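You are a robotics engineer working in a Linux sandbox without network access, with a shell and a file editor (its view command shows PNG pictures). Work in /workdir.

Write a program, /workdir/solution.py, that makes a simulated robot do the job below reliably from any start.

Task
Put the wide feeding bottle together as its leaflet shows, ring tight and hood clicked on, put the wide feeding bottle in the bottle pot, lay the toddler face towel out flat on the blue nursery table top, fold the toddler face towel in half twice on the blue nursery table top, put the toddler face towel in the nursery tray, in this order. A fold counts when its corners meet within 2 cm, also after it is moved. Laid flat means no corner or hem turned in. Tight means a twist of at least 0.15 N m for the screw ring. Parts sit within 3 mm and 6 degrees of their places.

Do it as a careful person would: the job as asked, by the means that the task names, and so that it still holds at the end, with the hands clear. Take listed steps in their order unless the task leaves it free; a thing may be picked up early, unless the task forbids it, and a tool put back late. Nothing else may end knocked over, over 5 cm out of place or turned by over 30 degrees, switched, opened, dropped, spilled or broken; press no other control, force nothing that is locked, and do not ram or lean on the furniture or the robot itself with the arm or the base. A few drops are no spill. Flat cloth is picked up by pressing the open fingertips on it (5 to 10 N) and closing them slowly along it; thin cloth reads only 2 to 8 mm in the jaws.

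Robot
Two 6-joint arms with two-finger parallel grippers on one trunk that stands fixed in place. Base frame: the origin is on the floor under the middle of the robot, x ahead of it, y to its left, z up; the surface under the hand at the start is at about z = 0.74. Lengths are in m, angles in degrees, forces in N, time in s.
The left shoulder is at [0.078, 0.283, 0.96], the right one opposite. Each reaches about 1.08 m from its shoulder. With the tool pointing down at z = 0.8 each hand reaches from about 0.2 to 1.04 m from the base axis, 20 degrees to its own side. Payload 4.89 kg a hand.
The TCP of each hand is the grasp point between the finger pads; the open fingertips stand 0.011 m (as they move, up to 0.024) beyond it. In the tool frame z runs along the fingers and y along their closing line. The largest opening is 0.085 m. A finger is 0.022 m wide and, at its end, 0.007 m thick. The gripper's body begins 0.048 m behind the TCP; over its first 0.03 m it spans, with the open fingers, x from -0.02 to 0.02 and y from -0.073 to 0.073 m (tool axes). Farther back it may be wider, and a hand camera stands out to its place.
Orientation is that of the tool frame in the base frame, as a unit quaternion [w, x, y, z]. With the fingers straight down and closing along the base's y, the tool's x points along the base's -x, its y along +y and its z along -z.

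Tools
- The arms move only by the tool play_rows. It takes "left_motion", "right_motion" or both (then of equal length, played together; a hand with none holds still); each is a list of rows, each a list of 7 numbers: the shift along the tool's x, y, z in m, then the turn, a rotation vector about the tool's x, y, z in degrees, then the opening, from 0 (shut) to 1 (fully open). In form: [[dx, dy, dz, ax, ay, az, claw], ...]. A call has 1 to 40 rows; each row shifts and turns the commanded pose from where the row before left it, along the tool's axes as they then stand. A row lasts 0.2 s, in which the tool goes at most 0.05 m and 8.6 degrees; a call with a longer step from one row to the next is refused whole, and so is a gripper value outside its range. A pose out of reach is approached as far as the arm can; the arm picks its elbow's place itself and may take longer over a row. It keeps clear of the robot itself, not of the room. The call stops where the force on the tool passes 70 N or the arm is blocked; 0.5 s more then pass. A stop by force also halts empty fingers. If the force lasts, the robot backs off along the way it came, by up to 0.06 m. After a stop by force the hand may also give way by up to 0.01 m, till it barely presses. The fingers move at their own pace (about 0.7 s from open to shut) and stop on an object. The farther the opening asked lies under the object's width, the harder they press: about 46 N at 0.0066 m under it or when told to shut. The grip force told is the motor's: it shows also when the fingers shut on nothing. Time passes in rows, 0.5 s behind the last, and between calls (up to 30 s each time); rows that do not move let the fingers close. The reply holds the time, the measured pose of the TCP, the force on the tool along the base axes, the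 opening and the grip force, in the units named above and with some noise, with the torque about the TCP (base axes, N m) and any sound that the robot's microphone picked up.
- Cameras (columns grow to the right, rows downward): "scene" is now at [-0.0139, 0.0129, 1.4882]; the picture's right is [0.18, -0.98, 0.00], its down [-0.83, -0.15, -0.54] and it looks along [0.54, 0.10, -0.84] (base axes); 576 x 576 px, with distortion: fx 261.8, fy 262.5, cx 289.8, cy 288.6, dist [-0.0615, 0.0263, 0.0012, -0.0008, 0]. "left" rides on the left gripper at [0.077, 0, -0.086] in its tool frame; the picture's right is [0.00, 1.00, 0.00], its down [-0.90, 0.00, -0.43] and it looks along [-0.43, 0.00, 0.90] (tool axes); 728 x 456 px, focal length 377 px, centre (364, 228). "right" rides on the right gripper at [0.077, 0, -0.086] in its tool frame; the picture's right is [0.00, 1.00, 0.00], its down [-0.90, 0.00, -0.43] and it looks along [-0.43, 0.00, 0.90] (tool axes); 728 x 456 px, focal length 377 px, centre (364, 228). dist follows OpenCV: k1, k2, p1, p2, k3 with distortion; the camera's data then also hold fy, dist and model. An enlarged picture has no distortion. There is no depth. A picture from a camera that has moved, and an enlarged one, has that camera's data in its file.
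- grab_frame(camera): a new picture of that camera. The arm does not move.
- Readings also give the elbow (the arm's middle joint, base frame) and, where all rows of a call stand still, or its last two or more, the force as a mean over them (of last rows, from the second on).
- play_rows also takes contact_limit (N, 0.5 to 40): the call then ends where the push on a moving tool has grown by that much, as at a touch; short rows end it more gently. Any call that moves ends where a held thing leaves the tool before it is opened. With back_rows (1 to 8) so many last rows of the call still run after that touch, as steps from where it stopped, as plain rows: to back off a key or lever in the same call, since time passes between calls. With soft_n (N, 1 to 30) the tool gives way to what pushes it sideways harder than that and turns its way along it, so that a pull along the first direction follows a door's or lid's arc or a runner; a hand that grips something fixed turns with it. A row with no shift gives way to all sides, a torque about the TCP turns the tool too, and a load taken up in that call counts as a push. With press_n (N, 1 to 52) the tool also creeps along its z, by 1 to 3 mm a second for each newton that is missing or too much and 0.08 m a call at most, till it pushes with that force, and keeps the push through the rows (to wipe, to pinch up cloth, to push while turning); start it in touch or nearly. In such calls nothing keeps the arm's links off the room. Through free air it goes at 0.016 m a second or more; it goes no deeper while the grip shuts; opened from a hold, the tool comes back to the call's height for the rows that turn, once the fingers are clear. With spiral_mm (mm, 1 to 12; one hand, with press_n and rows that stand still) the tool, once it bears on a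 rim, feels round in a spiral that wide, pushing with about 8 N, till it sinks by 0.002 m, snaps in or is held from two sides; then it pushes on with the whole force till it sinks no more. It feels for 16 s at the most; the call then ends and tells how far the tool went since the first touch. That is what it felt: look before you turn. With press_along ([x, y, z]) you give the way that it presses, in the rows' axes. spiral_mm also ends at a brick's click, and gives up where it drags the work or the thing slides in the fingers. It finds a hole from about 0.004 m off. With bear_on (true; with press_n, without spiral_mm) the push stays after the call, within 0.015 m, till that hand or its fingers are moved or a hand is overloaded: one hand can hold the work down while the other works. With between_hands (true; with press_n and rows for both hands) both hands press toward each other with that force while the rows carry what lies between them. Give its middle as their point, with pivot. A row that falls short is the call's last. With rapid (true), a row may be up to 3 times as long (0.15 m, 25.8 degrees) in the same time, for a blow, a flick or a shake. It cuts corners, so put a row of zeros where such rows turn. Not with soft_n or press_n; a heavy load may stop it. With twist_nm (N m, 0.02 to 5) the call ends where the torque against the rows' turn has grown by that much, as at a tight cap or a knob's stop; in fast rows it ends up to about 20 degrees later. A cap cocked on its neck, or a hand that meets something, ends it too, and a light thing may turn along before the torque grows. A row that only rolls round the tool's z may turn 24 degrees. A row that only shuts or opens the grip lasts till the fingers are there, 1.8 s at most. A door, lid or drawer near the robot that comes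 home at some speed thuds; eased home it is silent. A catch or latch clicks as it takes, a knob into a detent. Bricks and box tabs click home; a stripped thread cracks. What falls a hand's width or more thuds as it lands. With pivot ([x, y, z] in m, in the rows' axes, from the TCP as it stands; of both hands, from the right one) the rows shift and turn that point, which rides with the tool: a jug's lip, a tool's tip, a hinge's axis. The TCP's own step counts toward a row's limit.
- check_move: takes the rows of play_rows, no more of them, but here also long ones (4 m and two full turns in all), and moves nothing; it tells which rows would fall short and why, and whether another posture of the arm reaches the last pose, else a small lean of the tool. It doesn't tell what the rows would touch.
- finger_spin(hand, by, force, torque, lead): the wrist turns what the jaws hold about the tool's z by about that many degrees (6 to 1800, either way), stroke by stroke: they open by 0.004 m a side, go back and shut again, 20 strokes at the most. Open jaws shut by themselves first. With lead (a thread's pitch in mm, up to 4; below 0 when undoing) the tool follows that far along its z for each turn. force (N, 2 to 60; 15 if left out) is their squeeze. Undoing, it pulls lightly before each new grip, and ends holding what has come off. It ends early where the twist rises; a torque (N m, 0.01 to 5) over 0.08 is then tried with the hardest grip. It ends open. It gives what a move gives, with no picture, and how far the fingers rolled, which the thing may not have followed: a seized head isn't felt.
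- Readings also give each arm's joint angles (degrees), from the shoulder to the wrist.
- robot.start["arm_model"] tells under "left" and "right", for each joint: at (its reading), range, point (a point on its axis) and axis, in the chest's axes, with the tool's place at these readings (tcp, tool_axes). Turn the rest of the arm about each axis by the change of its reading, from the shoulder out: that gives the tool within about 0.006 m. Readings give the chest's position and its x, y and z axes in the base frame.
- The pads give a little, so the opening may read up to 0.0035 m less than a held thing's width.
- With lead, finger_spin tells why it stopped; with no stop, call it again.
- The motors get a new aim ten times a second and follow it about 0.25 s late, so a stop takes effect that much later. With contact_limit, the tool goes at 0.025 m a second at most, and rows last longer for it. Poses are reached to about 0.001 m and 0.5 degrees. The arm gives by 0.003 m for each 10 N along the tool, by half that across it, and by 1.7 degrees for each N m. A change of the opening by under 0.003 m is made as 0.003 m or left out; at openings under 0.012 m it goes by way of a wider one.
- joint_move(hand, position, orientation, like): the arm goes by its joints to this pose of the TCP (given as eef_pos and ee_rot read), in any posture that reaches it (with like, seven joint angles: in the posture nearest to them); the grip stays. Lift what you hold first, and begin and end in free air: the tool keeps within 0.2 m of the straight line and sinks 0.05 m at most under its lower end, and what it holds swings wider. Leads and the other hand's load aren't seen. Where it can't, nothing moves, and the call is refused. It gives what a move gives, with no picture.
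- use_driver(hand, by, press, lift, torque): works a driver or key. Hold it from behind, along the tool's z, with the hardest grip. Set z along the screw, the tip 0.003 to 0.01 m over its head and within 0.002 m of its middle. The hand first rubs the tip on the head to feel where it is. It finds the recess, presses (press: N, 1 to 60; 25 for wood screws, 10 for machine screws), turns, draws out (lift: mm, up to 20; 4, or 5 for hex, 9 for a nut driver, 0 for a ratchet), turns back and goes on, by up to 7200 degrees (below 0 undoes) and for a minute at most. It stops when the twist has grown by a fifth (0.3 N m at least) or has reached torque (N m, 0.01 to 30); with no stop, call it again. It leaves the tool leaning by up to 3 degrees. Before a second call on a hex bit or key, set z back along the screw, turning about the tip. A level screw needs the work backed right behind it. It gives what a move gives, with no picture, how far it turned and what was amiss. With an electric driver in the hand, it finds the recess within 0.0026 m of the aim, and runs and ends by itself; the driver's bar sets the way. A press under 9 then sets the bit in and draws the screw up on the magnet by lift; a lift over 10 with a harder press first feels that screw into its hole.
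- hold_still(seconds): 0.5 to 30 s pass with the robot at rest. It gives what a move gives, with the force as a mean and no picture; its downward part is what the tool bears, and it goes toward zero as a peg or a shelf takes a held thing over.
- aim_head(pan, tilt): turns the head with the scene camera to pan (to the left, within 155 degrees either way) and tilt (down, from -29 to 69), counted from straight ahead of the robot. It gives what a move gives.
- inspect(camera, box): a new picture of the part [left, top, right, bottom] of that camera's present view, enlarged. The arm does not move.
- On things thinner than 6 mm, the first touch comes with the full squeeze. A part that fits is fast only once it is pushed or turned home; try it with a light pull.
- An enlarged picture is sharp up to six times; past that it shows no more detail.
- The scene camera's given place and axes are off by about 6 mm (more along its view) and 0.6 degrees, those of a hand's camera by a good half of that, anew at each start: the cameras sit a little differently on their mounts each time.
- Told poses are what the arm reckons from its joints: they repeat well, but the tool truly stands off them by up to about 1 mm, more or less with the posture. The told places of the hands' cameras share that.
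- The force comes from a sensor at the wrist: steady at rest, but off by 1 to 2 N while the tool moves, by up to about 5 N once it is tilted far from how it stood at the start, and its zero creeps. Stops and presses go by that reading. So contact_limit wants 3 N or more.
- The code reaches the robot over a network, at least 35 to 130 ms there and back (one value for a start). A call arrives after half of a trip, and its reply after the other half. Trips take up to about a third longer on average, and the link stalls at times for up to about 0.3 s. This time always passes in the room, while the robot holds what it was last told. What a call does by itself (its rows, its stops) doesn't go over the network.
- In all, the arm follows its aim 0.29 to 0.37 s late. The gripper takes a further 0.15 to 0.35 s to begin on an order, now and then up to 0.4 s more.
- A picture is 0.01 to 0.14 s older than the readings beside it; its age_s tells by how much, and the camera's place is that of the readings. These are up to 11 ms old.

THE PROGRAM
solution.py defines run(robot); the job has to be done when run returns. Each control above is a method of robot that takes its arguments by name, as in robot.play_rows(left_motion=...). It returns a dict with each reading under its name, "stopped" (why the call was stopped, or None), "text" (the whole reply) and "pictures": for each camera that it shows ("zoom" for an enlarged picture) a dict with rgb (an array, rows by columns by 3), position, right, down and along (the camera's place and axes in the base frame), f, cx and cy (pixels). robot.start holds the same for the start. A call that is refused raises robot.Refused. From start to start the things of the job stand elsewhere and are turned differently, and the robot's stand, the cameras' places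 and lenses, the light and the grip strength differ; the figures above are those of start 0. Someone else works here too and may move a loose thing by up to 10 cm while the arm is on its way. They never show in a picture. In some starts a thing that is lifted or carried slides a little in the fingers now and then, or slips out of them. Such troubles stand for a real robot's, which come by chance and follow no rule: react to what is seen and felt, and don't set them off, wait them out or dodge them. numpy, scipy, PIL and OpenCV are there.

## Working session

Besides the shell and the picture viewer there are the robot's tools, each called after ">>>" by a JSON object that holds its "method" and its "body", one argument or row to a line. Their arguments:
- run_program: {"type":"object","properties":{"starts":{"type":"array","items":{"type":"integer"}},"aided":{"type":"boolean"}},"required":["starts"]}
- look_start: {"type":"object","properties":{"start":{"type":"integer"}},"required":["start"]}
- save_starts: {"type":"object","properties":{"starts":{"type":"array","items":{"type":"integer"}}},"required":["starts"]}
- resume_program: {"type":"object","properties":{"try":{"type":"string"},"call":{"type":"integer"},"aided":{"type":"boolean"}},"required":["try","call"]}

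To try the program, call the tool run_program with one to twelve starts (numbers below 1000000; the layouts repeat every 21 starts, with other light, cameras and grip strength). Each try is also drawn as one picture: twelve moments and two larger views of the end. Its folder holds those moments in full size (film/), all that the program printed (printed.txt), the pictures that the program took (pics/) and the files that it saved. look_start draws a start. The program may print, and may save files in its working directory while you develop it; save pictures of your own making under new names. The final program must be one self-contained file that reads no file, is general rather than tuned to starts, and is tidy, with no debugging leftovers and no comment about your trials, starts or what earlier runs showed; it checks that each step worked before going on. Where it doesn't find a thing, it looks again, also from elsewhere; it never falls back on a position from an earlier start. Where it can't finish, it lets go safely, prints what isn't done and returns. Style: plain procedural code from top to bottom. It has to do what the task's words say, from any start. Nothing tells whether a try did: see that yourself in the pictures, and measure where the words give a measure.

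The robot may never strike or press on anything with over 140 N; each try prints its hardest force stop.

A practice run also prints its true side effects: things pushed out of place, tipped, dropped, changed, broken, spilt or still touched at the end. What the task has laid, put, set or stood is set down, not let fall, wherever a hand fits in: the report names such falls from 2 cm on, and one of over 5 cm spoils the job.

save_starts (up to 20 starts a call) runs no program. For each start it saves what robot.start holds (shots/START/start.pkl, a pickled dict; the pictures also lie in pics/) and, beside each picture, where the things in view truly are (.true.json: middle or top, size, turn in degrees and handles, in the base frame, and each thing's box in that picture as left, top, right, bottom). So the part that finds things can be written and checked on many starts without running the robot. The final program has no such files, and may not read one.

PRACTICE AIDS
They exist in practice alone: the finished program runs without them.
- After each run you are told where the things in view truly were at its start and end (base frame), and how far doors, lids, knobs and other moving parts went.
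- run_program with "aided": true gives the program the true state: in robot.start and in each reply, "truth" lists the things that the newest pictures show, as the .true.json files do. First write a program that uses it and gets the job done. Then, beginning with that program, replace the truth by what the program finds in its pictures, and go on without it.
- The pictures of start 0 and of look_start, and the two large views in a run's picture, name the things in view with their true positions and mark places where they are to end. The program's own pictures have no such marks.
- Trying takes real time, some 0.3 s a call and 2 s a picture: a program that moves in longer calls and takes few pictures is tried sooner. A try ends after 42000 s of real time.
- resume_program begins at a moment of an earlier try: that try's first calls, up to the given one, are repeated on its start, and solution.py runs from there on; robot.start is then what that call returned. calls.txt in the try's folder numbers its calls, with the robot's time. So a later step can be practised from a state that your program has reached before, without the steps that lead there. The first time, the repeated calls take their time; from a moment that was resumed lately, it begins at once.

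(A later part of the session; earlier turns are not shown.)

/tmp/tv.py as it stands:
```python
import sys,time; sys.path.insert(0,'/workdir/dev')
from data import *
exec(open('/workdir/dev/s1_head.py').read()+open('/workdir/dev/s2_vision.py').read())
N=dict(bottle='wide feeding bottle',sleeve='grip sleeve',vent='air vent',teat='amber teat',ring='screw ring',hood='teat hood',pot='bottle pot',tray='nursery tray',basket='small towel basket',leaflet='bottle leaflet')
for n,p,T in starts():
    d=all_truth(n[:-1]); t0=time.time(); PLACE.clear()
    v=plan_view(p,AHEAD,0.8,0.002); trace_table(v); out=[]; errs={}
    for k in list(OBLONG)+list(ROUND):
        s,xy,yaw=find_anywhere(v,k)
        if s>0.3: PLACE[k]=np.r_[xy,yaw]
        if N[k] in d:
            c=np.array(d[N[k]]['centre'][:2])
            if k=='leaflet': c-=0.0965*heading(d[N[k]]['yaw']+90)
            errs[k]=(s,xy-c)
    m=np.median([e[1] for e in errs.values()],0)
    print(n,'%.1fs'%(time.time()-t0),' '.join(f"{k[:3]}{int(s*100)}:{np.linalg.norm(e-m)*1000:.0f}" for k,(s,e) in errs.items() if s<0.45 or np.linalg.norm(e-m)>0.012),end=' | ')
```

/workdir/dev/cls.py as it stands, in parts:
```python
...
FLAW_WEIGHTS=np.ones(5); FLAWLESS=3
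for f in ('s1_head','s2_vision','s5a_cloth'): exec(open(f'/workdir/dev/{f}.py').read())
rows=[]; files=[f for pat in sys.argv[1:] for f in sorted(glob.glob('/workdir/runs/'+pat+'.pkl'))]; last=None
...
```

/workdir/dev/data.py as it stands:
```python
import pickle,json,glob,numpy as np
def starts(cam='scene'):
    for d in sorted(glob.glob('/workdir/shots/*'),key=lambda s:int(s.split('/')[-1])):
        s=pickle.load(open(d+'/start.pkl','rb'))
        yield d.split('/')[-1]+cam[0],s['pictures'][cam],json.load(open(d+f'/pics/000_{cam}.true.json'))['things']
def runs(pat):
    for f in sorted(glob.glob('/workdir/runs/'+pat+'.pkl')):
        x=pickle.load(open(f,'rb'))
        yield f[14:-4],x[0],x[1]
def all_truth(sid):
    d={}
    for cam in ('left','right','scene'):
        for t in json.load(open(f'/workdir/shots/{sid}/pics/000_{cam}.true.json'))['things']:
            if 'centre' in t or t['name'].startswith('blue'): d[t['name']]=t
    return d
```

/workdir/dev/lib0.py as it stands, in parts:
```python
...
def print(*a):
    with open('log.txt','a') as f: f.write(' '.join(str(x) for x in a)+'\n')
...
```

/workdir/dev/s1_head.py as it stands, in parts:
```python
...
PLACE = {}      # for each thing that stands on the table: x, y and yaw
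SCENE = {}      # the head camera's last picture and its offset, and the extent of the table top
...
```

```bash
cd /workdir; cat dev/dbg.py dev/x2.py dev/x3.py dev/lg.py dev/tv.py dev/mk.sh; ls runs; ls runs/013_start18 | head -150 | tr '\n' ' '
```

```text
# ================= development harness =================
import pickle as _pk, time as _tm, sys as _sys, traceback as _tb
from PIL import Image as _Im
_T0=_tm.time()
def log(*a):
    with open('log.txt','a') as f: f.write(' '.join(str(x) for x in a)+'\n')
def _where():
    f=_sys._getframe(2); out=[]
    while f:
        n=f.f_code.co_name
        if n not in ('go','play','run','call','_run','<module>','assemble_bottle','wrapped') and f.f_code.co_filename==_where.__code__.co_filename: out.append(f'{n}:{f.f_lineno}' if len(out)<1 else n)
        f=f.f_back
    return '<'.join(out[:3])
def _r(v,k=1000): return ','.join(f'{x*k:.1f}'.rstrip('0').rstrip('.') for x in np.ravel(v))
_SHORT={'wide feeding bottle':'bottle','grip sleeve':'sleeve','air vent':'vent','amber teat':'teat','screw ring':'ring','teat hood':'hood','bottle pot':'pot'}
TRUTH={}
class _Spy:
    def __init__(s,robot): s.r=robot; s.start=robot.start; s.Refused=robot.Refused; s.n=0; s.old={}
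    def __getattr__(s,name):
        def call(**k):
            w=_where(); r=getattr(s.r,name)(**k); s.n+=1
            if r.get('pictures') and name in ('grab_frame','inspect'):
                p=next(iter(r['pictures'].values())); f=f"{s.n:03d}_{k['camera'][0]}_"+'_'.join(x.split(':')[0] for x in w.split('<')[1:])
                _Im.fromarray(p['rgb']).save(f+'.jpg',quality=92); _pk.dump((p,r.get('truth'),{'AIM':dict(AIM),'PLACE':dict(PLACE),'offset':SCENE.get('offset'),'R':{a:b for a,b in READING.items() if a!='pictures'}}),open(f+'.pkl','wb'))
                new=[]
                for t in r.get('truth') or []:
                    if 'centre' in t: TRUTH[t['name']]=t
                    if t['name'] in _SHORT and 'centre' in t:
                        v=np.r_[t['centre'],t['tilt']/1000]; o=s.old.get(t['name'])
                        if o is None or np.abs(v-o).max()>0.0011: new.append(f"{_SHORT[t['name']]}({_r(v)})"); s.old[t['name']]=v
                    if 'own_corners' in t:
                        v=np.array(t['own_corners']); o=s.old.get('towel')
                        if o is None or np.abs(v-o).max()>0.0021: new.append('towel '+' '.join(f'({_r(c)})' for c in v)+f" open {t['lies_open']}"); s.old['towel']=v
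                log(f'#{s.n} PIC {f}',*new)
            elif 'time' in r:
                hs=[h for h in HANDS if k.get(h+'_motion')] or list(HANDS); o={a:b for a,b in k.items() if 'motion' not in a and a!='rapid'}
                ex=[l[:70] for l in r['text'].split('\n') if l.startswith('heard')]
                st=(r['stopped'] or '').split(';')[0].replace('stopped in ','').replace('the force on the tool changed by as much as was asked','touch')
                log(f"#{s.n} {r['time']:.0f}s {w}",*[f"{h[0].upper()}({_r(r[h+'_eef_pos'])}) o{r[h+'_opening']*1000:.1f} F({_r(r[h+'_contact_force'],1)})"+(f" T({_r(r[h+'_wrist_torque'],100)})" if o else '') for h in hs],o or '',st,*ex)
            return r
        return call
def _trace(name,fmt):
    inner=globals()[name]
    def wrapped(*a,**k):
        r=inner(*a,**k); t=fmt(r,*a,**k)
        if t: log('   ',name,t)
        return r
    globals()[name]=wrapped
_trace('find_near',lambda r,v,n,xy,*a,**k: f'{n} {r[0]:.2f} d({_r(r[1]-xy)})' if _sys._getframe(2).f_code.co_name!='glance' else '')
_trace('glance',lambda r,ro,h,w: f'{w} {r} '+' '.join(f'{n}({_r(p[:2].round(3))})' for n,p in PLACE.items() if n in ROUND))
_trace('survey',lambda r,ro: ' '.join(f'{n}({_r(p[:2].round(3))})' for n,p in PLACE.items()))
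_trace('look_at_towel',lambda r,*a: f'area {r[1]:.4f} '+' '.join(f"({_r(c['tip'].round(3))}|{c['angle']:.0f}|{c['trust']:.2f})" for c in r[2]))
_trace('best_corners',lambda r,*a: 'none' if not r else ' '.join(f"{h[0]}({_r(c['tip'].round(3))})" for h,c in r.items()))
_trace('corner_below',lambda r,ro,h,e: 'none' if not r else f"d({_r(r['tip']-e)}) {r['angle']:.0f}")
_trace('stretch',lambda r,*a: f'{r:.3f}')
_trace('towel_place',lambda r,d,w: f'{d:.3f}x{w:.3f} at ({_r(r[0].round(3))}) yaw {r[1]} room {r[2]*1000:.0f}' if _sys._getframe(2).f_code.co_name!='make_room' else '')
_run=run
def run(robot):
    try: (globals().get('experiment') or _run)(_Spy(robot))
    except Exception: log(_tb.format_exc()); print(_tb.format_exc()[-300:])
    log('END wall',round(_tm.time()-_T0))

def experiment(robot):
    begin(robot)
    try:
        assemble_bottle(robot); put_in_pot(robot)
    except GiveUp as e:
        log('GIVEUP',e); HELD.clear(); let_go(robot,HANDS,0.08)
    do_towel(robot); park(robot)

def resume_state(robot):
    READING.update(robot.start)
    for h in HANDS: AIM[h]=measured_pose(h,[0,0,0,0,0,0,0]); SCENE[h]=np.zeros(3)
    SCENE['offset']=np.zeros(2)
def pic(robot):
    r=robot.grab_frame(camera='right')
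    d={_SHORT[t['name']]:t for t in r['truth'] if t['name'] in _SHORT and 'centre' in t}; b=d.get('bottle') or d['ring']
    log('    ',*[f"{k}({_r(np.array(t['centre'])-b['centre'])}|y{(t['yaw']-b['yaw'])%360:.0f}|t{t['tilt']:.0f})" for k,t in d.items() if k in('vent','teat','ring')])
def experiment(robot):
    resume_state(robot); R='right'; AIM[R][3]=130; AIM[R][4:6]=0; z0=AIM[R][2]+0.0016; c=AIM[R][:2].copy()
    go(robot,R,to(gap=0.062),to(yaw=-70,turn=23),to(),to(gap=0))
    for k in range(7):
        go(robot,R,to(z=z0+0.0005,yaw=200,turn=23),to(z=z0+0.003),to())
        go(robot,R,*[to(c+0.003*heading(a)) for a in range(0,721,45)]); pic(robot)
        go(robot,R,to(c),to(z=z0-0.001),to())
        go(robot,R,to(),to(yaw=170,turn=15),press_n=4); AIM[R][2]=tcp(R)[2]
        st=go(robot,R,to(z=z0-0.0025,yaw=-100,turn=14),twist_nm=0.2); log('RESULT',200-AIM[R][3]); pic(robot)
        if st: go(robot,R,to(gap=0.062),to(yaw=-100,turn=23),to(),to(gap=0))
        else: go(robot,R,to(gap=0.062),to(yaw=-135,turn=23),to(),to(gap=0))
import sys,re,os
W=int(os.environ.get('W',150))
for f in sys.argv[1:] or ['/dev/stdin']:
  for l in open(f):
    l=l.rstrip()
    if l.startswith('    glance'): l=' '.join(l.split()[:3])+' '+' '.join(w for w in l.split()[3:] if w.startswith(l.split()[1]))
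    for a,b in [(r'<\w+',''),(r'PIC \d+_(\w)\w*',r'PIC\1'),(r"\{'contact_limit': (\d+)\}",r'cl\1'),(r"\{'press_n': (\d+)\}",r'pr\1'),(r' \(\w+ hand\)',''),(' +',' ')]+([] if os.environ.get('T') else [(r' T\([^)]*\)',''),(r'F\([^)]*,([-0-9.]*)\)',r'F\1')]): l=re.sub(a,b,l)
    print(l[:W])
"""plan views of towel pictures with true corners: tv.py out cols size pkl..."""
import sys,pickle,numpy as np,cv2,os
exec(open('/workdir/dev/s1_head.py').read()); exec(open('/workdir/dev/s2_vision.py').read())
def tile(f,size,half=0.26):
    x=pickle.load(open(f,'rb')); p,tr=x[0],x[1] or []
    t=[t for t in tr if 'own_corners' in t]
    c=p['position']+p['along']*(TABLE-p['position'][2])/p['along'][2]
    ctr=np.mean(t[0]['corners'],0)[:2] if t else c[:2]
    at=pixels(p,grid(ctr,half,2*half/(size-1)),0.743).astype(np.float32)
    im=cv2.remap(p['rgb'],at[...,0],at[...,1],cv2.INTER_LINEAR)[::-1,::-1,::-1].astype(np.float32)
    im=np.clip(im*min(3,200/np.percentile(im.max(2),85)),0,255).astype(np.uint8).copy()
    if t:
        for k,q in enumerate(t[0]['own_corners']):
            ij=(half-(np.array(q[:2])-ctr))/(2*half)*(size-1)
            cv2.circle(im,(int(ij[1]),int(ij[0])),3,(0,0,255),1); cv2.putText(im,str(k),(int(ij[1])+4,int(ij[0])),0,0.4,(0,0,255),1)
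    cv2.putText(im,f.split('/')[-2][4:].replace('start','')+' '+os.path.basename(f)[:-4][:22]+(f" {t[0]['lies_open']}" if t else ''),(2,12),0,0.4,(255,0,0),1)
    return im
if __name__=='__main__':
    out,cols,size=sys.argv[1],int(sys.argv[2]),int(sys.argv[3]); ims=[tile(f,size) if os.path.exists(f) else np.zeros((size,size,3),np.uint8) for f in sys.argv[4:]]
    ims+=[np.zeros_like(ims[0])]*(-len(ims)%cols)
    cv2.imwrite(out,np.vstack([np.hstack(ims[i:i+cols]) for i in range(0,len(ims),cols)]))
#!/bin/bash
cd /workdir; cat "$@" > solution.py; python3 -m py_compile solution.py
003_start0
004_start0
005_start0
005_start12
005_start6
006_start0
007_start0
007_start12
007_start13
007_start15
007_start16
007_start2
007_start3
007_start6
007_start8
008_start0
008_start10
008_start12
008_start13
008_start16
008_start17
008_start18
008_start19
008_start2
008_start20
008_start3
008_start6
009_start0
009_start13
009_start18
009_start3
009_start6
009_start9
010_start9
011_start9
012_start0
013_start0
013_start13
013_start18
013_start3
013_start6
013_start9
014_start3
015_start3
016_start3
017_start3
018_start3
019_start3
002_s_begin_experiment.jpg 002_s_begin_experiment.pkl 003_s_survey_begin.jpg 003_s_survey_begin.pkl 005_r_glance_close_on.jpg 005_r_glance_close_on.pkl 008_r_close_on_stand_bottle_clear.jpg 008_r_close_on_stand_bottle_clear.pkl 016_r_glance_close_on.jpg 016_r_glance_close_on.pkl 019_r_close_on_fetch.jpg 019_r_close_on_fetch.pkl 024_r_glance_close_on.jpg 024_r_glance_close_on.pkl 027_r_close_on_fetch.jpg 027_r_close_on_fetch.pkl 031_r_bring_over_bottle_mount_sleeve.jpg 031_r_bring_over_bottle_mount_sleeve.pkl 037_r_seen_on_bottle_mount_sleeve.jpg 037_r_seen_on_bottle_mount_sleeve.pkl 038_r_seen_on_bottle_mount_sleeve.jpg 038_r_seen_on_bottle_mount_sleeve.pkl 040_r_glance_close_on.jpg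 040_r_glance_close_on.pkl 043_r_close_on_fetch.jpg 043_r_close_on_fetch.pkl 049_l_glance_close_on.jpg 049_l_glance_close_on.pkl 052_l_close_on_fetch.jpg 052_l_close_on_fetch.pkl 061_r_glance_close_on.jpg 061_r_glance_close_on.pkl 064_r_close_on_fetch.jpg 064_r_close_on_fetch.pkl 068_r_bring_over_bottle_mount_on_neck.jpg 068_r_bring_over_bottle_mount_on_neck.pkl 073_r_seen_on_bottle_mount_on_neck.jpg 073_r_seen_on_bottle_mount_on_neck.pkl 075_r_glance_close_on.jpg 075_r_glance_close_on.pkl 078_r_close_on_fetch.jpg 078_r_close_on_fetch.pkl 083_r_bring_over_bottle_mount_on_neck.jpg 083_r_bring_over_bottle_mount_on_neck.pkl 088_r_seen_on_bottle_mount_on_neck.jpg 088_r_seen_on_bottle_mount_on_neck.pkl 090_r_glance_close_on.jpg 090_r_glance_close_on.pkl 093_r_close_on_fetch.jpg 093_r_close_on_fetch.pkl 099_l_glance_close_on.jpg 099_l_glance_close_on.pkl 102_l_close_on_fetch.jpg 102_l_close_on_fetch.pkl 110_r_glance_close_on.jpg 110_r_glance_close_on.pkl 113_r_close_on_fetch.jpg 113_r_close_on_fetch.pkl 118_r_bring_over_bottle_start_ring.jpg 118_r_bring_over_bottle_start_ring.pkl 122_r_start_ring_experiment.jpg 122_r_start_ring_experiment.pkl 124_r_start_ring_experiment.jpg 124_r_start_ring_experiment.pkl 139_r_seen_on_bottle_tighten_ring.jpg 139_r_seen_on_bottle_tighten_ring.pkl 141_r_glance_close_on.jpg 141_r_glance_close_on.pkl 144_r_close_on_fetch.jpg 144_r_close_on_fetch.pkl 150_r_bring_over_bottle_mount_hood.jpg 150_r_bring_over_bottle_mount_hood.pkl 157_r_glance_put_in_pot.jpg 157_r_glance_put_in_pot.pkl 160_r_put_in_pot_experiment.jpg 160_r_put_in_pot_experiment.pkl 163_s_look_at_towel_spread_towel.jpg 163_s_look_at_towel_spread_towel.pkl 164_s_look_at_towel_spread_towel.jpg 164_s_look_at_towel_spread_towel.pkl 165_s_look_at_towel_pull_from_heap.jpg 165_s_look_at_towel_pull_from_heap.pkl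 166_s_look_at_towel_pull_from_heap.jpg 166_s_look_at_towel_pull_from_heap.pkl 170_l_pull_from_heap_spread_towel.jpg 170_l_pull_from_heap_spread_towel.pkl 178_s_look_at_towel_spread_towel.jpg 178_s_look_at_towel_spread_towel.pkl 179_s_look_at_towel_spread_towel.jpg 179_s_look_at_towel_spread_towel.pkl 182_l_corner_below_grip_corners.jpg 182_l_corner_below_grip_corners.pkl 185_s_look_at_towel_spread_towel.jpg 185_s_look_at_towel_spread_towel.pkl 186_s_look_at_towel_spread_towel.jpg 186_s_look_at_towel_spread_towel.pkl 189_l_corner_below_grip_corners.jpg 189_l_corner_below_grip_corners.pkl 190_r_corner_below_grip_corners.jpg 190_r_corner_below_grip_corners.pkl 199_s_look_at_towel_spread_towel.jpg 199_s_look_at_towel_spread_towel.pkl 200_s_look_at_towel_spread_towel.jpg 200_s_look_at_towel_spread_towel.pkl 203_l_corner_below_grip_corners.jpg 203_l_corner_below_grip_corners.pkl 204_r_corner_below_grip_corners.jpg 204_r_corner_below_grip_corners.pkl 213_s_look_at_towel_spread_towel.jpg 213_s_look_at_towel_spread_towel.pkl 214_s_look_at_towel_spread_towel.jpg 214_s_look_at_towel_spread_towel.pkl 217_l_corner_below_grip_corners.jpg 217_l_corner_below_grip_corners.pkl 218_r_corner_below_grip_corners.jpg 218_r_corner_below_grip_corners.pkl 227_s_look_at_towel_spread_towel.jpg 227_s_look_at_towel_spread_towel.pkl 228_s_look_at_towel_spread_towel.jpg 228_s_look_at_towel_spread_towel.pkl 231_l_corner_below_fold_lengthwise.jpg 231_l_corner_below_fold_lengthwise.pkl 232_r_corner_below_fold_lengthwise.jpg 232_r_corner_below_fold_lengthwise.pkl 235_l_corner_below_grip_corners.jpg 235_l_corner_below_grip_corners.pkl 236_r_corner_below_grip_corners.jpg 236_r_corner_below_grip_corners.pkl 243_s_look_at_towel_do_towel.jpg 243_s_look_at_towel_do_towel.pkl 244_s_look_at_towel_do_towel.jpg 244_s_look_at_towel_do_towel.pkl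 247_l_fold_across_do_towel.jpg 247_l_fold_across_do_towel.pkl 254_s_look_at_towel_do_towel.jpg 254_s_look_at_towel_do_towel.pkl 255_s_look_at_towel_do_towel.jpg 255_s_look_at_towel_do_towel.pkl 258_r_put_in_tray_do_towel.jpg 258_r_put_in_tray_do_towel.pkl 264_s_look_at_towel_do_towel.jpg 264_s_look_at_towel_do_towel.pkl 265_s_look_at_towel_do_towel.jpg 265_s_look_at_towel_do_towel.pkl calls.txt film.png log.txt printed.txt solution.py 
```

```bash
cd /workdir; F=""; for s in 0 6 13 18; do L=$(ls runs/013_start$s/*_s_look_at_towel_*.pkl | awk 'NR%2==0' | tail -n +3 | head -7); n=$(echo "$L" | wc -l); F="$F $L"; for i in $(seq $n 6); do F="$F none"; done; done; python3 dev/tv.py /tmp/a.png 7 270 $F; cat shots/0/pics/000_scene.true.json | python3 -c "
import json,sys
d=json.load(sys.stdin)
for t in (d if isinstance(d,list) else d.get('things',d)):
    if 'towel' in str(t.get('name','')): print(t)
"
```

```text
{'name': 'toddler face towel', 'centre': [0.53, 0.475, 0.767], 'corners': [[0.611, 0.541, 0.774], [0.464, 0.573, 0.747], [0.459, 0.437, 0.769], [0.62, 0.433, 0.747]], 'top_z': 0.803, 'own_corners': [[0.61, 0.503, 0.776], [0.62, 0.433, 0.747], [0.601, 0.451, 0.76], [0.464, 0.573, 0.747]], 'lies_open': 0.26, 'box': [161, 236, 215, 279]}
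{'name': 'small towel basket', 'centre': [0.531, 0.512, 0.762], 'size': [0.22, 0.25, 0.045], 'yaw': -113.0, 'tilt': 0, 'foot_top_z': [0.74, 0.785], 'box': [137, 222, 224, 294]}
```

View /tmp/a.png

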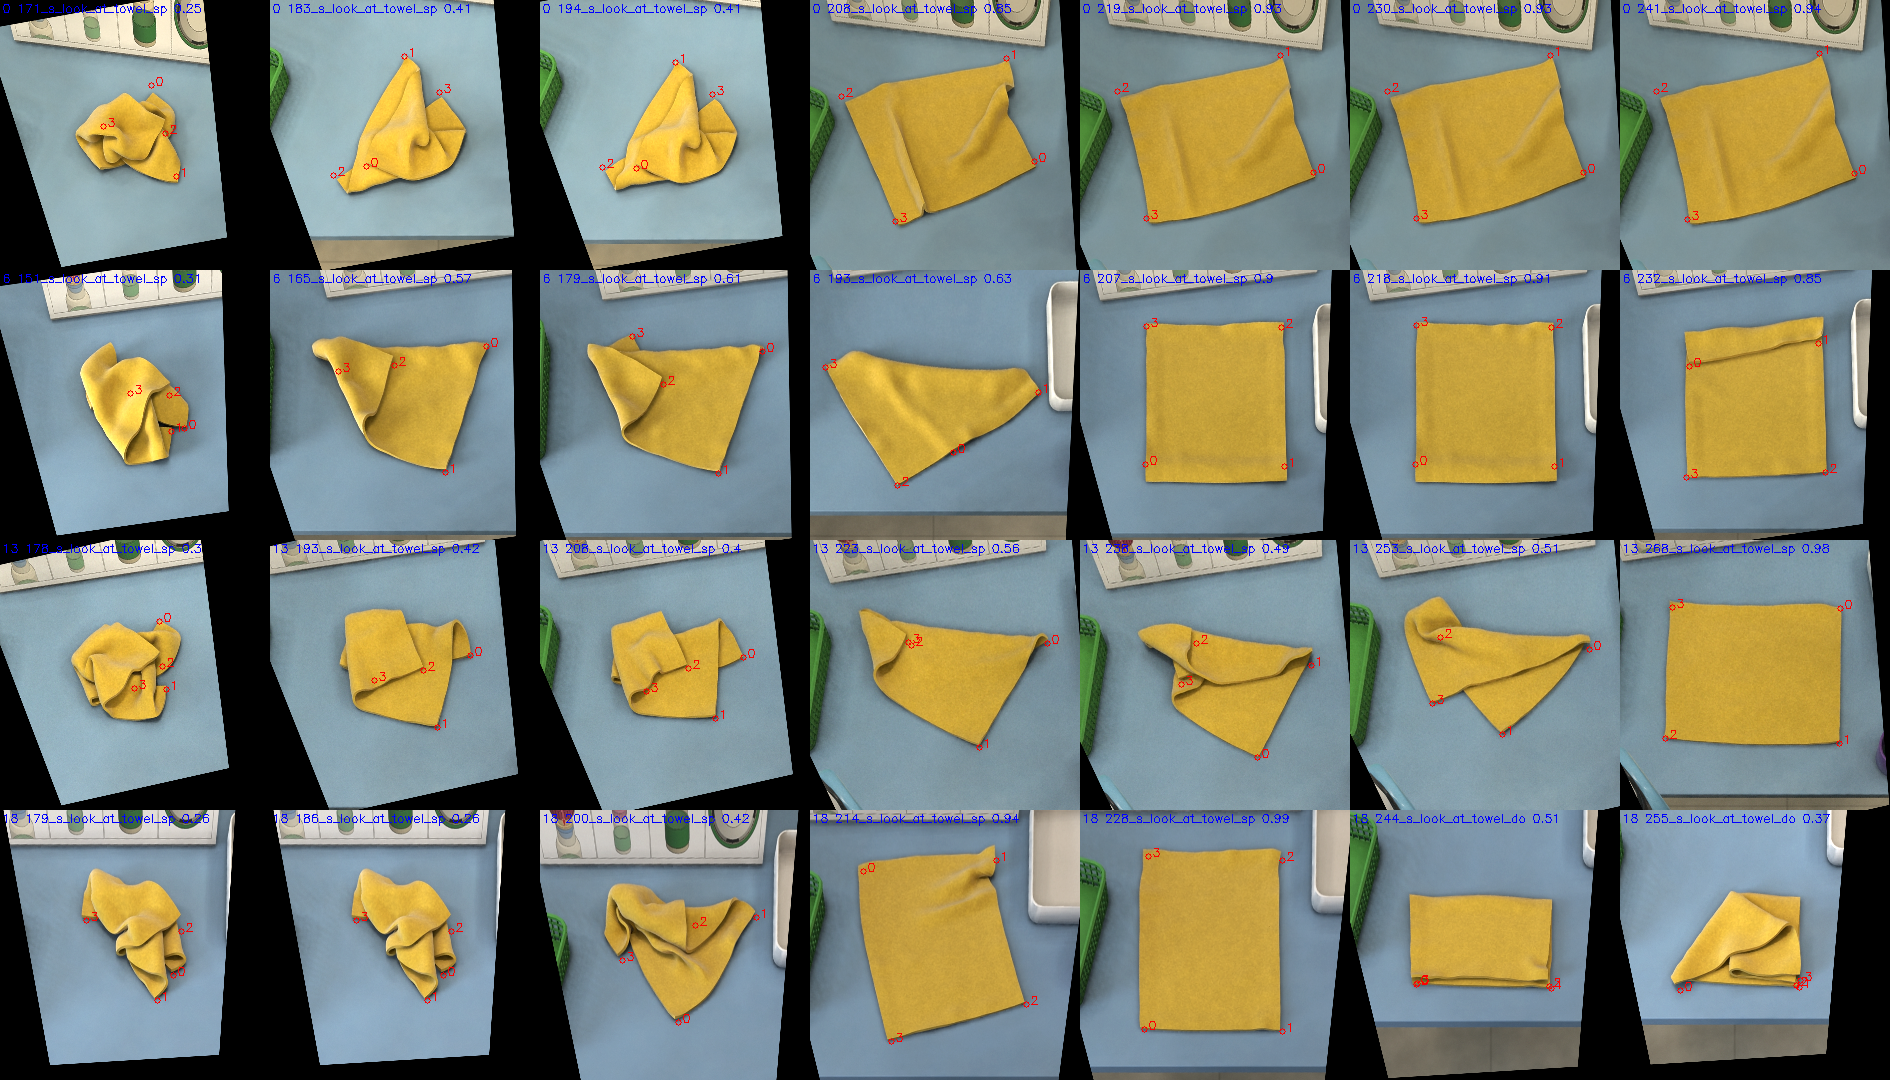

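```bash
cd /workdir; W=210 python3 dev/lg.py runs/013_start18/log.txt | sed -n '/^#21[89] /,$p' | grep -v "survey\|towel_place" | head -70; echo; grep -n "open 0.9\|open 1" runs/008_start*/log.txt | cut -c1-200 | head -20; sed -n 225,229p runs/013_start18/calls.txt
```

```text
#218 PICr
 corner_below d(0.9,4) 91
#219 422s pinch:997 L(515.5,102.7,778.6) o65.5 F-0.4 R(572.2,-119.4,779.7) o65.3 F-0.6
#220 429s pinch:1002 L(517,102.8,767.9) o4.1 F6.4 R(573.2,-119.2,767.5) o3.1 F6.5 pr7
#221 430s pinch:1003 L(515.4,103.1,779.9) o4.1 F-0.6 R(572.3,-119.1,778.7) o3.1 F-0.3
#222 434s lift_and_lay:1048 L(599.2,144.9,1099) o4.1 F-0.7 R(614.3,-69.9,1099.1) o3.1 F-0.7
#223 436s stretch:1039 L(598,154.4,1098.8) o4.1 F-0.9 R(614.7,-80.8,1099.2) o3.1 F0.4 cl3 row 5: touch
 stretch 0.236
#224 442s lift_and_lay:1072 L(796.6,149.5,771.5) o4.1 F2.6 R(796.6,-76.4,772.3) o2.9 F1.8
#225 445s let_go:1008 L(796.5,149.7,923.6) o50.4 F-0.5 R(797,-75.8,924.1) o50.4 F-0.1
#226 448s park:362 L(449.1,519.6,1057.5) o50.4 F0 R(450.2,-520,1059.6) o50.4 F0
#227 PICs towel (500,176,744) (496,-89,743) (827,-90,750) (834,169,746) open 0.99
#228 PICs
 look_at_towel area 0.0922 (493,-91|83|0.92) (836,-92|86|0.85) (839,170|90|0.90) (497,175|95|0.86)
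#229 451s hover:983 L(513,213.3,950.4) o65.3 F0.1 R(508.9,-129.5,948.9) o65.5 F-0.3
#230 453s hover:986 L(513.2,163.8,820.1) o65.3 F-0.7 R(509.4,-80.2,819.5) o65.5 F-0.6
#231 PICl
 corner_below d(6.7,0.5) 93
#232 PICr
 corner_below d(4.2,2.4) 87
#233 455s hover:983 L(827.5,203.8,950.4) o65.3 F-0.7 R(825.6,-121.3,949.2) o65.5 F-0.2
#234 457s hover:986 L(827.7,153.5,820.2) o65.3 F-0.4 R(826.2,-70.7,819.5) o65.5 F-0.1
#235 PICl
 corner_below d(-4.9,-3.3) 91
#236 PICr
 corner_below d(-9.3,5.7) 88
#237 459s pinch:997 L(822.4,150.4,773.4) o65.3 F-0.3 R(817.1,-65.2,771.6) o65.5 F0.2
#238 462s pinch:1002 L(794,149.9,768) o4.1 F7.8 R(788.7,-61.8,767.6) o3.1 F6.8 pr7
#239 464s pinch:1003 L(792.8,150.7,778.4) o4.1 F-0.7 R(787.6,-62.2,778.3) o3.1 F0.4
#240 469s swing_over:1173 L(528.8,155.1,775.6) o4.1 F2.5 R(525.1,-68.2,774.6) o3.1 F2.1
#241 473s let_go:1008 L(528.5,157.6,925.2) o49.7 F-0.7 R(524.7,-71.2,924.4) o49.7 F-0.4
#242 474s park:362 L(449.7,519,1060.5) o49.7 F-0.7 R(450.4,-520,1059) o49.7 F0.1
#243 PICs towel (499,175,744) (492,-86,743) (496,-81,758) (502,173,761) open 0.51
#244 PICs
 look_at_towel area 0.0456 (487,-88|86|0.12) (652,-90|93|0.75) (662,179|82|0.84) (494,174|97|0.07)
#245 478s hover:983 L(574.8,168.7,949.4) o65.5 F-0.5
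#246 481s hover:986 L(575.9,168.5,819.9) o65.5 F-0.6
#247 PICl
#248 483s pinch:997 L(575.2,168.4,778.3) o65.5 F-0.5
#249 486s pinch:1002 L(575.7,139.4,769.9) o4.3 F7.8 pr7
#250 487s pinch:1003 L(574.9,139.5,781.8) o4.3 F-0.3
#251 491s swing_over:1173 L(572.1,-66.6,781.8) o4.3 F-0.1
#252 494s let_go:1008 L(572.2,-66.3,924.9) o50.4 F-0.6
#253 496s park:362 L(448.6,518.6,1061.6) o50.4 F-0.6
#254 PICs towel (483,137,760) (489,-93,743) (493,-88,749) (503,-96,756) open 0.37
#255 PICs
 look_at_towel area 0.0326 (480,-93|100|0.07) (648,-98|91|0.68) (657,31|121|0.37) (488,141|49|0.41)
#256 500s hover:983 R(573.1,130.5,948) o65.5 F0.1
#257 502s hover:986 R(573.1,129.8,827.6) o65.5 F0
#258 PICr
#259 503s pinch:997 R(573.1,129.9,787.6) o65.5 F0.3
#260 506s pinch:1002 R(573,100,778.5) o0.0 F-0.2 pr7
#261 508s pinch:1003 R(572.8,100,793.9) o0.0 F-0.3
#262 511s let_go:1008 R(572.6,100.8,924.5) o64.8 F-0.4
#263 513s park:362 R(448.4,-518.6,1061.6) o64.8 F-0.1
#264 PICs
#265 PICs
 look_at_towel area 0.0323 (645,-98|93|0.65) (654,31|119|0.36) (486,141|50|0.35) (477,-92|96|0.08)
END wall 3332

225 445.4 s play_rows
226 447.6 s play_rows
227 447.6 s grab_frame
228 448.3 s inspect
229 450.7 s play_rows
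```

```bash
cd /workdir; cat dev/data.py; sed -n 1,200p dev/mock.py; sed -n 1,60p dev/kin.py
```

```text
import pickle,json,glob,numpy as np
def starts(cam='scene'):
    for d in sorted(glob.glob('/workdir/shots/*'),key=lambda s:int(s.split('/')[-1])):
        s=pickle.load(open(d+'/start.pkl','rb'))
        yield d.split('/')[-1]+cam[0],s['pictures'][cam],json.load(open(d+f'/pics/000_{cam}.true.json'))['things']
def runs(pat):
    for f in sorted(glob.glob('/workdir/runs/'+pat+'.pkl')):
        x=pickle.load(open(f,'rb'))
        yield f[14:-4],x[0],x[1]
def all_truth(sid):
    d={}
    for cam in ('left','right','scene'):
        for t in json.load(open(f'/workdir/shots/{sid}/pics/000_{cam}.true.json'))['things']:
            if 'centre' in t or t['name'].startswith('blue'): d[t['name']]=t
    return d
"""crude stand-in for the robot (kinematics, flat-colour pictures, toy grips), to catch crashes and bad rows before a real try"""
import sys,pickle,json,copy,os,importlib.util,numpy as np,cv2
from scipy.spatial.transform import Rotation as Rot
sys.path.insert(0,'/workdir/dev'); import kin,data
class Refused(Exception): pass
N=dict(bottle='wide feeding bottle',sleeve='grip sleeve',vent='air vent',teat='amber teat',ring='screw ring',hood='teat hood',pot='bottle pot')
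READS=dict(bottle=.036,sleeve=.027,vent=.0352,teat=.017,ring=.049,hood=.049); SEAT=dict(sleeve=.011,vent=.0925,teat=.11,ring=.1,hood=.107)
def col(m,h): a,b=m.HUES[h]; k=1.3 if h in('white','beige','yellow') else 1; return (105*np.exp(a)*k*0.8,128*k*0.8,140*np.exp(b)*k*0.8)
class Mock:
    Refused=Refused
    def __init__(s,sid,m):
        s.m=m; s.prof=copy.deepcopy(m.ROUND); s.start=pickle.load(open(f'/workdir/shots/{sid}/start.pkl','rb')); s.t=0; s.n=0; s.sid=sid
        s.T=data.all_truth(sid); s.th={k:np.r_[s.T[v]['centre'][:2],0.] for k,v in N.items()}; s.on=[]; s.held={}; s.tw=0
        s.front=s.T['blue nursery table top']['top']
        s.leaf=s.T.get('bottle leaflet') or dict(centre=[s.front[0]+0.2,s.front[1]],yaw=-90)
        s.P={h:np.array(s.start[h+'_eef_pos']) for h in('left','right')}
        s.R={h:Rot.from_quat(np.roll(s.start[h+'_ee_rot'],-1)).as_matrix() for h in s.P}; s.o={h:0.085 for h in s.P}
        s.q={h:np.array(s.start[h+'_joint angles']) for h in s.P}
        c=np.array(s.T['toddler face towel']['centre'][:2]); s.towel=c+np.array([[-.07,-.07],[.07,-.07],[.07,.07],[-.07,.07]])
    def rep(s,**k):
        d={a:b for a,b in s.start.items() if a!='pictures'}; d['pictures']={}; d['time']=s.t; d['text']='time: 0'; s.n+=1
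        for h in s.P:
            d[h+'_eef_pos']=s.P[h].tolist(); d[h+'_ee_rot']=np.roll(Rot.from_matrix(s.R[h]).as_quat(),1).tolist(); d[h+'_opening']=s.o[h]; d[h+'_joint angles']=s.q[h].tolist()
        d.update(k); return d
    def grip(s,h,w):
        if h in s.held:
            k,_=s.held[h]
            if w<=s.o[h]+0.002: return
            del s.held[h]
            if k in SEAT and k not in s.on:
                if np.linalg.norm(s.th[k][:2]-s.th['bottle'][:2])<0.005: s.on.append(k)
                else: s.th[k][2]=0
        s.o[h]=w
        for k in ['hood','ring','bottle','sleeve','vent','teat']:
            if k in s.on and k in('sleeve','vent','teat'): continue
            p=s.th[k]
            if np.linalg.norm(p[:2]-s.P[h][:2])<0.012 and w<READS[k] and 0<s.P[h][2]-.74-p[2]<s.prof[k][-1][0]+0.02 and s.R[h][2,2]<-0.9:
                s.held[h]=(k,s.P[h][2]-.74-p[2]); s.o[h]=READS[k]; return
        if s.R[h][2,2]>-0.5 and w<0.05: s.o[h]=0.05
        elif w<0.004 and s.P[h][2]<0.83 or w<0.004 and s.cloth.get(h): s.o[h]=0.005; s.cloth[h]=True
        else:
            if s.cloth.get(h) and w>0.03 and s.P[h][2]<0.8 and s.t>s.last+3:
                s.last=s.t; s.stage+=1; c=s.P[h][:2]; L,R=s.P['left'][:2],s.P['right'][:2]; T=s.towel
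                if s.stage==1: s.towel=c+np.array([[.03,0],[-.06,.12],[-.16,0.03],[-.09,-.11]])
                if s.stage==2: u=(L-R)/np.linalg.norm(L-R); f=np.array([u[1],-u[0]]); m=(L+R)/2+.026*f; s.towel=np.array([m+u*.166,m-u*.166,m-u*.166-f*.265,m+u*.166-f*.265])
                if s.stage==3: s.towel=np.array([T[0],T[1],(T[1]+T[2])/2,(T[0]+T[3])/2]) if abs(c[0]-T[0,0])<abs(c[0]-T[3,0]) else np.array([(T[0]+T[3])/2,(T[1]+T[2])/2,T[2],T[3]])
                if s.stage==4: s.towel=np.array([(T[0]+T[1])/2,T[1],T[2],(T[2]+T[3])/2])
                if s.stage==5: s.towel=T-T.mean(0)+s.T['nursery tray']['centre'][:2]
            s.cloth[h]=False
    stage=0; last=0
    cloth={}
    def play_rows(s,left_motion=None,right_motion=None,rapid=False,**k):
        if left_motion and right_motion: assert len(left_motion)==len(right_motion)
        stop=None; text=''; json.dumps([left_motion,right_motion,k]); assert not(rapid and k.get('press_n'))
        for h,m in(('left',left_motion),('right',right_motion)):
            if not m: continue
            assert 1<=len(m)<=40; worst=0
            for r in m:
                r=np.array(r); f=3 if rapid else 1
                assert np.linalg.norm(r[:3])<=0.05*f and 0<=r[6]<=1,r
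                assert np.linalg.norm(r[3:6])<=(24 if np.abs(r[[0,1,3,4]]).max()<1e-6 and abs(r[2])<3e-4 and not rapid else 8.6*f),r
                s.P[h]=s.P[h]+s.R[h]@r[:3]; s.R[h]=s.R[h]@Rot.from_rotvec(r[3:6],degrees=True).as_matrix(); s.grip(h,r[6]*0.085)
                s.q[h],e=kin.ik(h,s.q[h],s.P[h],s.R[h]); worst=max(worst,e)
                if 'contact_limit' in k: s.t+=max(0,np.linalg.norm(r[:3])/0.025-0.2)
                if h in s.held:
                    n,hold=s.held[h]; base=SEAT[n] if n in s.on or n in SEAT and np.linalg.norm(s.P[h][:2]-s.th['bottle'][:2])<0.005 else 0
                    if 'contact_limit' in k and s.P[h][2]<.74+hold+base: s.P[h][2]=.74+hold+base; stop="touch; the commanded pose now lies on the row's line"
                    s.th[n]=np.r_[s.P[h][:2],s.P[h][2]-.74-hold]
                    if k.get('press_n') and n in('ring','hood') and n not in s.on and base: s.on.append(n); text='heard: snap'*(n=='hood')
                    if n in s.on: s.th['bottle']=s.th[n]-[0,0,SEAT[n]]
                for n in s.on: s.th[n]=s.th['bottle']+[0,0,SEAT[n]]
                if stop: break
            if k.get('press_n'):
                if h not in s.held: s.P[h][2]=0.766; s.grip(h,m[-1][6]*0.085)
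                s.P[h][2]-=0.00044*k['press_n']*0
                s.sink={**getattr(s,'sink',{}),h:0.00044*k['press_n']}
            if worst>0.002:
                s.q[h]=kin.walk(h,s.P[h],s.R[h])[0]; sys.stderr.write(f'{s.sid}: call {s.n} {h} out of reach {worst:.3f} {s.P[h].round(3)} {s.q[h].round()}\n')
        if k.get('contact_limit')==3 and left_motion and right_motion:
            m=(s.P['left']+s.P['right'])/2; u=s.P['left']-m; u*=0.15/np.linalg.norm(u); s.P['left']=m+u; s.P['right']=m-u; stop='touch; measured'
        if 'twist_nm' in k:
            s.tw+=1; stop='torque; the commanded pose is now the measured one' if s.tw>2 else None
        s.t+=0.2*len(left_motion or right_motion)+0.7
        r=s.rep(stopped=stop,text=text)
        for h,d in getattr(s,'sink',{}).items(): s.P[h][2]-=d
        s.sink={}
        return r
    def draw(s,p,size):
        m=s.m; im=np.zeros((*size,3),np.uint8); im[:]=col(m,'beige'); a=np.linspace(0,6.283,40)
        def fill(pts,h,hull=True):
            u=np.vstack([m.pixels(p,xy,.74+z) for xy,z in pts]); u=np.round(np.clip(u,-2e4,2e4)*8).astype(np.int32); cv2.fillPoly(im,[cv2.convexHull(u) if hull else u],col(m,h),8,3)
        box=np.array([[-1,-1],[1,-1],[1,1],[-1,1]]); fine=np.vstack([np.linspace(box[i],box[(i+1)%4],20) for i in range(4)])
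        if 'dist' in p or p['f']>400: fill([(s.front[:2]+fine*[.365,.67],0)],'table',False)
        else: im[:]=col(m,'table')
        y=s.leaf['yaw']+90; foot=s.leaf['centre'][:2]-0.0965*m.heading(y)
        for z0,z1 in((0,.06),(.06,.12)): fill([(foot+m.turned([[z/2,-.21],[z/2,.21]],y),z) for z in(z0,z1)],'white')
        for n,h,k in(('nursery tray','white','tray'),('small towel basket','green','basket')):
            t=s.T[n]; fill([(t['centre'][:2]+m.turned(box*t['size'][:2]/2,t['yaw']),z) for z in(0,t['size'][2])],h)
        fill([(np.vstack([np.linspace(s.towel[i],s.towel[(i+1)%4],8) for i in range(4)]),0.003)],'yellow',False)
        for n in sorted(s.th,key=lambda n:(s.th[n][2]>0,s.th[n][2]-1e-3*np.linalg.norm(s.th[n][:2]-p['position'][:2]))):
            C=[(s.th[n][:2]+r*np.c_[np.cos(a),np.sin(a)],h+s.th[n][2]) for h,r in s.prof[n]]
            for A,B in zip(C,C[1:]): fill([A,B],dict(bottle='beige',sleeve='green',vent='blue',teat='yellow',ring='pink',hood='white',pot='purple')[n])
        return dict(p,rgb=im)
    def cam(s,c):
        p=dict(s.start['pictures'][c])
        if c!='scene': R=s.R[c]; p.update(position=s.P[c]+R@[.077,0,-.086],right=R[:,1],down=R@[-.9028,0,-.43],along=R@[-.43,0,.9028])
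        return p
    def grab_frame(s,camera): s.t+=.1; p=s.cam(camera); return dict(pictures={camera:s.draw(p,p['rgb'].shape[:2])})
    def inspect(s,camera,box):
        json.dumps(box); p=s.cam(camera); p.pop('dist',0); p.pop('fy',0); k=576/(box[2]-box[0]); assert 0<=box[0]<box[2]<=728 and 0<=box[1]<box[3]<=576,box
        p.update(f=p['f']*k,cx=(p['cx']-box[0])*k,cy=(p['cy']-box[1])*k); return dict(pictures={'zoom':s.draw(p,(576,576))})
    def hold_still(s,seconds): s.t+=seconds+0.5; return s.rep()
if __name__=='__main__':
    for sid in sys.argv[1:]:
        os.system(f'rm -rf /tmp/mock/{sid}'); os.makedirs(f'/tmp/mock/{sid}'); os.chdir(f'/tmp/mock/{sid}')
        sp=importlib.util.spec_from_file_location('sol','/workdir/solution.py'); m=importlib.util.module_from_spec(sp); sp.loader.exec_module(m)
        r=Mock(int(sid),m); m.run(r); print(sid,'done',r.n,'calls',round(r.t),'s',r.on,flush=True)
import numpy as np,pickle
from scipy.spatial.transform import Rotation as Rot
M=pickle.load(open('/workdir/shots/0/start.pkl','rb'))['arm_model']
def fk(h,q):
    m=M[h]; R=np.eye(3); t=np.array([0,0,0.96]); pts=[];ax=[]
    for i in range(7):
        p=np.array(m['point'][i]);a=np.array(m['axis'][i])
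        pts.append(R@p+t);ax.append(R@a)
        if i==2: continue
        r=Rot.from_rotvec(a/np.linalg.norm(a)*np.radians(q[i]-m['at'][i])).as_matrix()
        t=t+R@(p-r@p);R=R@r
    return R@np.array(m['tcp'])+t,R@np.array(m['tool_axes']).T,np.array(pts),np.array(ax)
def ik(h,q,p,R):
    q=np.array(q,float)
    for it in range(60):
        a,A,pts,ax=fk(h,q)
        e=np.r_[p-a,0.3*Rot.from_matrix(R@A.T).as_rotvec()]
        if np.linalg.norm(e)<1e-4: break
        J=np.vstack([np.cross(ax,a-pts).T,0.3*ax.T])
        d=J.T@np.linalg.solve(J@J.T+1e-4*np.eye(6),e)
        q+=np.degrees(d*min(1,0.2/np.abs(d).max()))
        q=np.clip(q,*np.array(M[h]['range']).T)
    return q,np.linalg.norm(e)
def down(yaw=0., tilt=0., roll=0.):
    return Rot.from_euler('z',yaw,degrees=True).as_matrix()@np.diag([-1.,1,-1])@Rot.from_euler('y',tilt,degrees=True).as_matrix()@Rot.from_euler('x',roll,degrees=True).as_matrix()
def walk(h,p,R,q=None,n=20):
    q=M[h]['at'] if q is None else q
    a,A,_,_=fk(h,q); rv=Rot.from_matrix(A.T@R).as_rotvec()
    for s in np.linspace(0,1,n+1)[1:]:
        q,e=ik(h,q,a+(np.array(p)-a)*s,A@Rot.from_rotvec(rv*s).as_matrix())
    return q,e
if __name__=='__main__':
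    np.set_printoptions(precision=3,suppress=True,linewidth=200)
    for P in ([0.5,0,1.0],[0.55,-0.05,1.0],[0.45,0.0,1.0]):
      for yaw in (-45,-60,-75,-90):
        for tilt in (-90,-75):
            q,e=walk('left',P,down(yaw,tilt)); a,A,pts,ax=fk('left',q)
            print(P,yaw,tilt,'err %.4f'%e,np.round(q),'elbow',pts[3],'w1',pts[4],'w2',pts[5])
    for h,s in(('right',1),):
      for z in (0.76,0.95,1.1,1.2):
        out=[]
        for y in (-0.1,0,0.1,0.2,0.3,0.4):
            xs=[x for x in np.arange(0.3,1.0,0.02) if walk(h,[x,y*s,z],down(),n=3)[1]<1e-3]
            out.append((y,round(float(max(xs)),2) if xs else None))
        print(h,z,out)
```

```bash
cd /workdir; cat > dev/lay.py <<'E'
"""true layouts as PLACE/SCENE, and a drawing of them"""
import sys,numpy as np,cv2
sys.path.insert(0,'/workdir/dev'); import data
G={}
for f in 's1_head s2_vision s3_move s4_bottle s5a_cloth s5b_towel'.split(): exec(open(f'/workdir/dev/{f}.py').read(),G)
def load(sid):
    T=data.all_truth(sid); P=G['PLACE']; P.clear(); S=G['SCENE']
    top=T['blue nursery table top']['top']; S['edge']=np.array([top[0]-.365,0,0])
    for n,k in(('nursery tray','tray'),('small towel basket','basket'),('bottle pot','pot')): P[k]=np.r_[T[n]['centre'][:2],T[n]['yaw']]
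    l=T.get('bottle leaflet') or dict(centre=[top[0]+0.2,top[1]],yaw=-90); y=l['yaw']+90
    P['leaflet']=np.r_[l['centre'][:2]-0.0965*G['heading'](y),y]
    S['middle']=(P['tray'][:2]+P['basket'][:2])/2-(.04,0)
def px(p): p=np.asarray(p); return np.int32(np.stack([(0.7-p[...,1])*250,(1.0-p[...,0])*250],-1))
def draw(sid):
    load(sid); P=G['PLACE']; im=np.full((215,350,3),255,np.uint8); box=np.array([[-1,-1],[1,-1],[1,1],[-1,1]]); e=G['SCENE']['edge'][0]
    cv2.fillPoly(im,[px([[e,.7],[e,-.7],[1,-.7],[1,.7]])],(240,220,200))
    for k,c in(('tray',(120,120,120)),('basket',(0,150,0)),('leaflet',(0,0,0))): cv2.polylines(im,[px(P[k][:2]+G['turned'](box*G['OBLONG'][k][:2],P[k][2]))],1,c,2)
    cv2.circle(im,tuple(map(int,px(P['pot'][:2]))),10,(150,0,150),-1); cv2.putText(im,f'{sid} e{e:.2f}',(2,14),0,.5,(0,0,0),1)
    return im
def sheet(ims,cols,out):
    ims=ims+[np.zeros_like(ims[0])]*(-len(ims)%cols); cv2.imwrite(out,np.vstack([np.hstack(ims[i:i+cols]) for i in range(0,len(ims),cols)]))
if __name__=='__main__':
    ims=[]
    for s in range(21):
        im=draw(s); m,y,r=G['towel_place'](.265,.332); box=np.array([[-1,-1],[1,-1],[1,1],[-1,1]])
        cv2.polylines(im,[px(m+G['turned'](box*[.1325,.166],y))],1,(0,160,220),1); cv2.putText(im,f'{r*1000:.0f}',(300,14),0,.5,(0,0,0),1); ims.append(im)
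    sheet(ims,5,'/tmp/a.png')
E
python3 dev/lay.py
```

```text
(no output)
```

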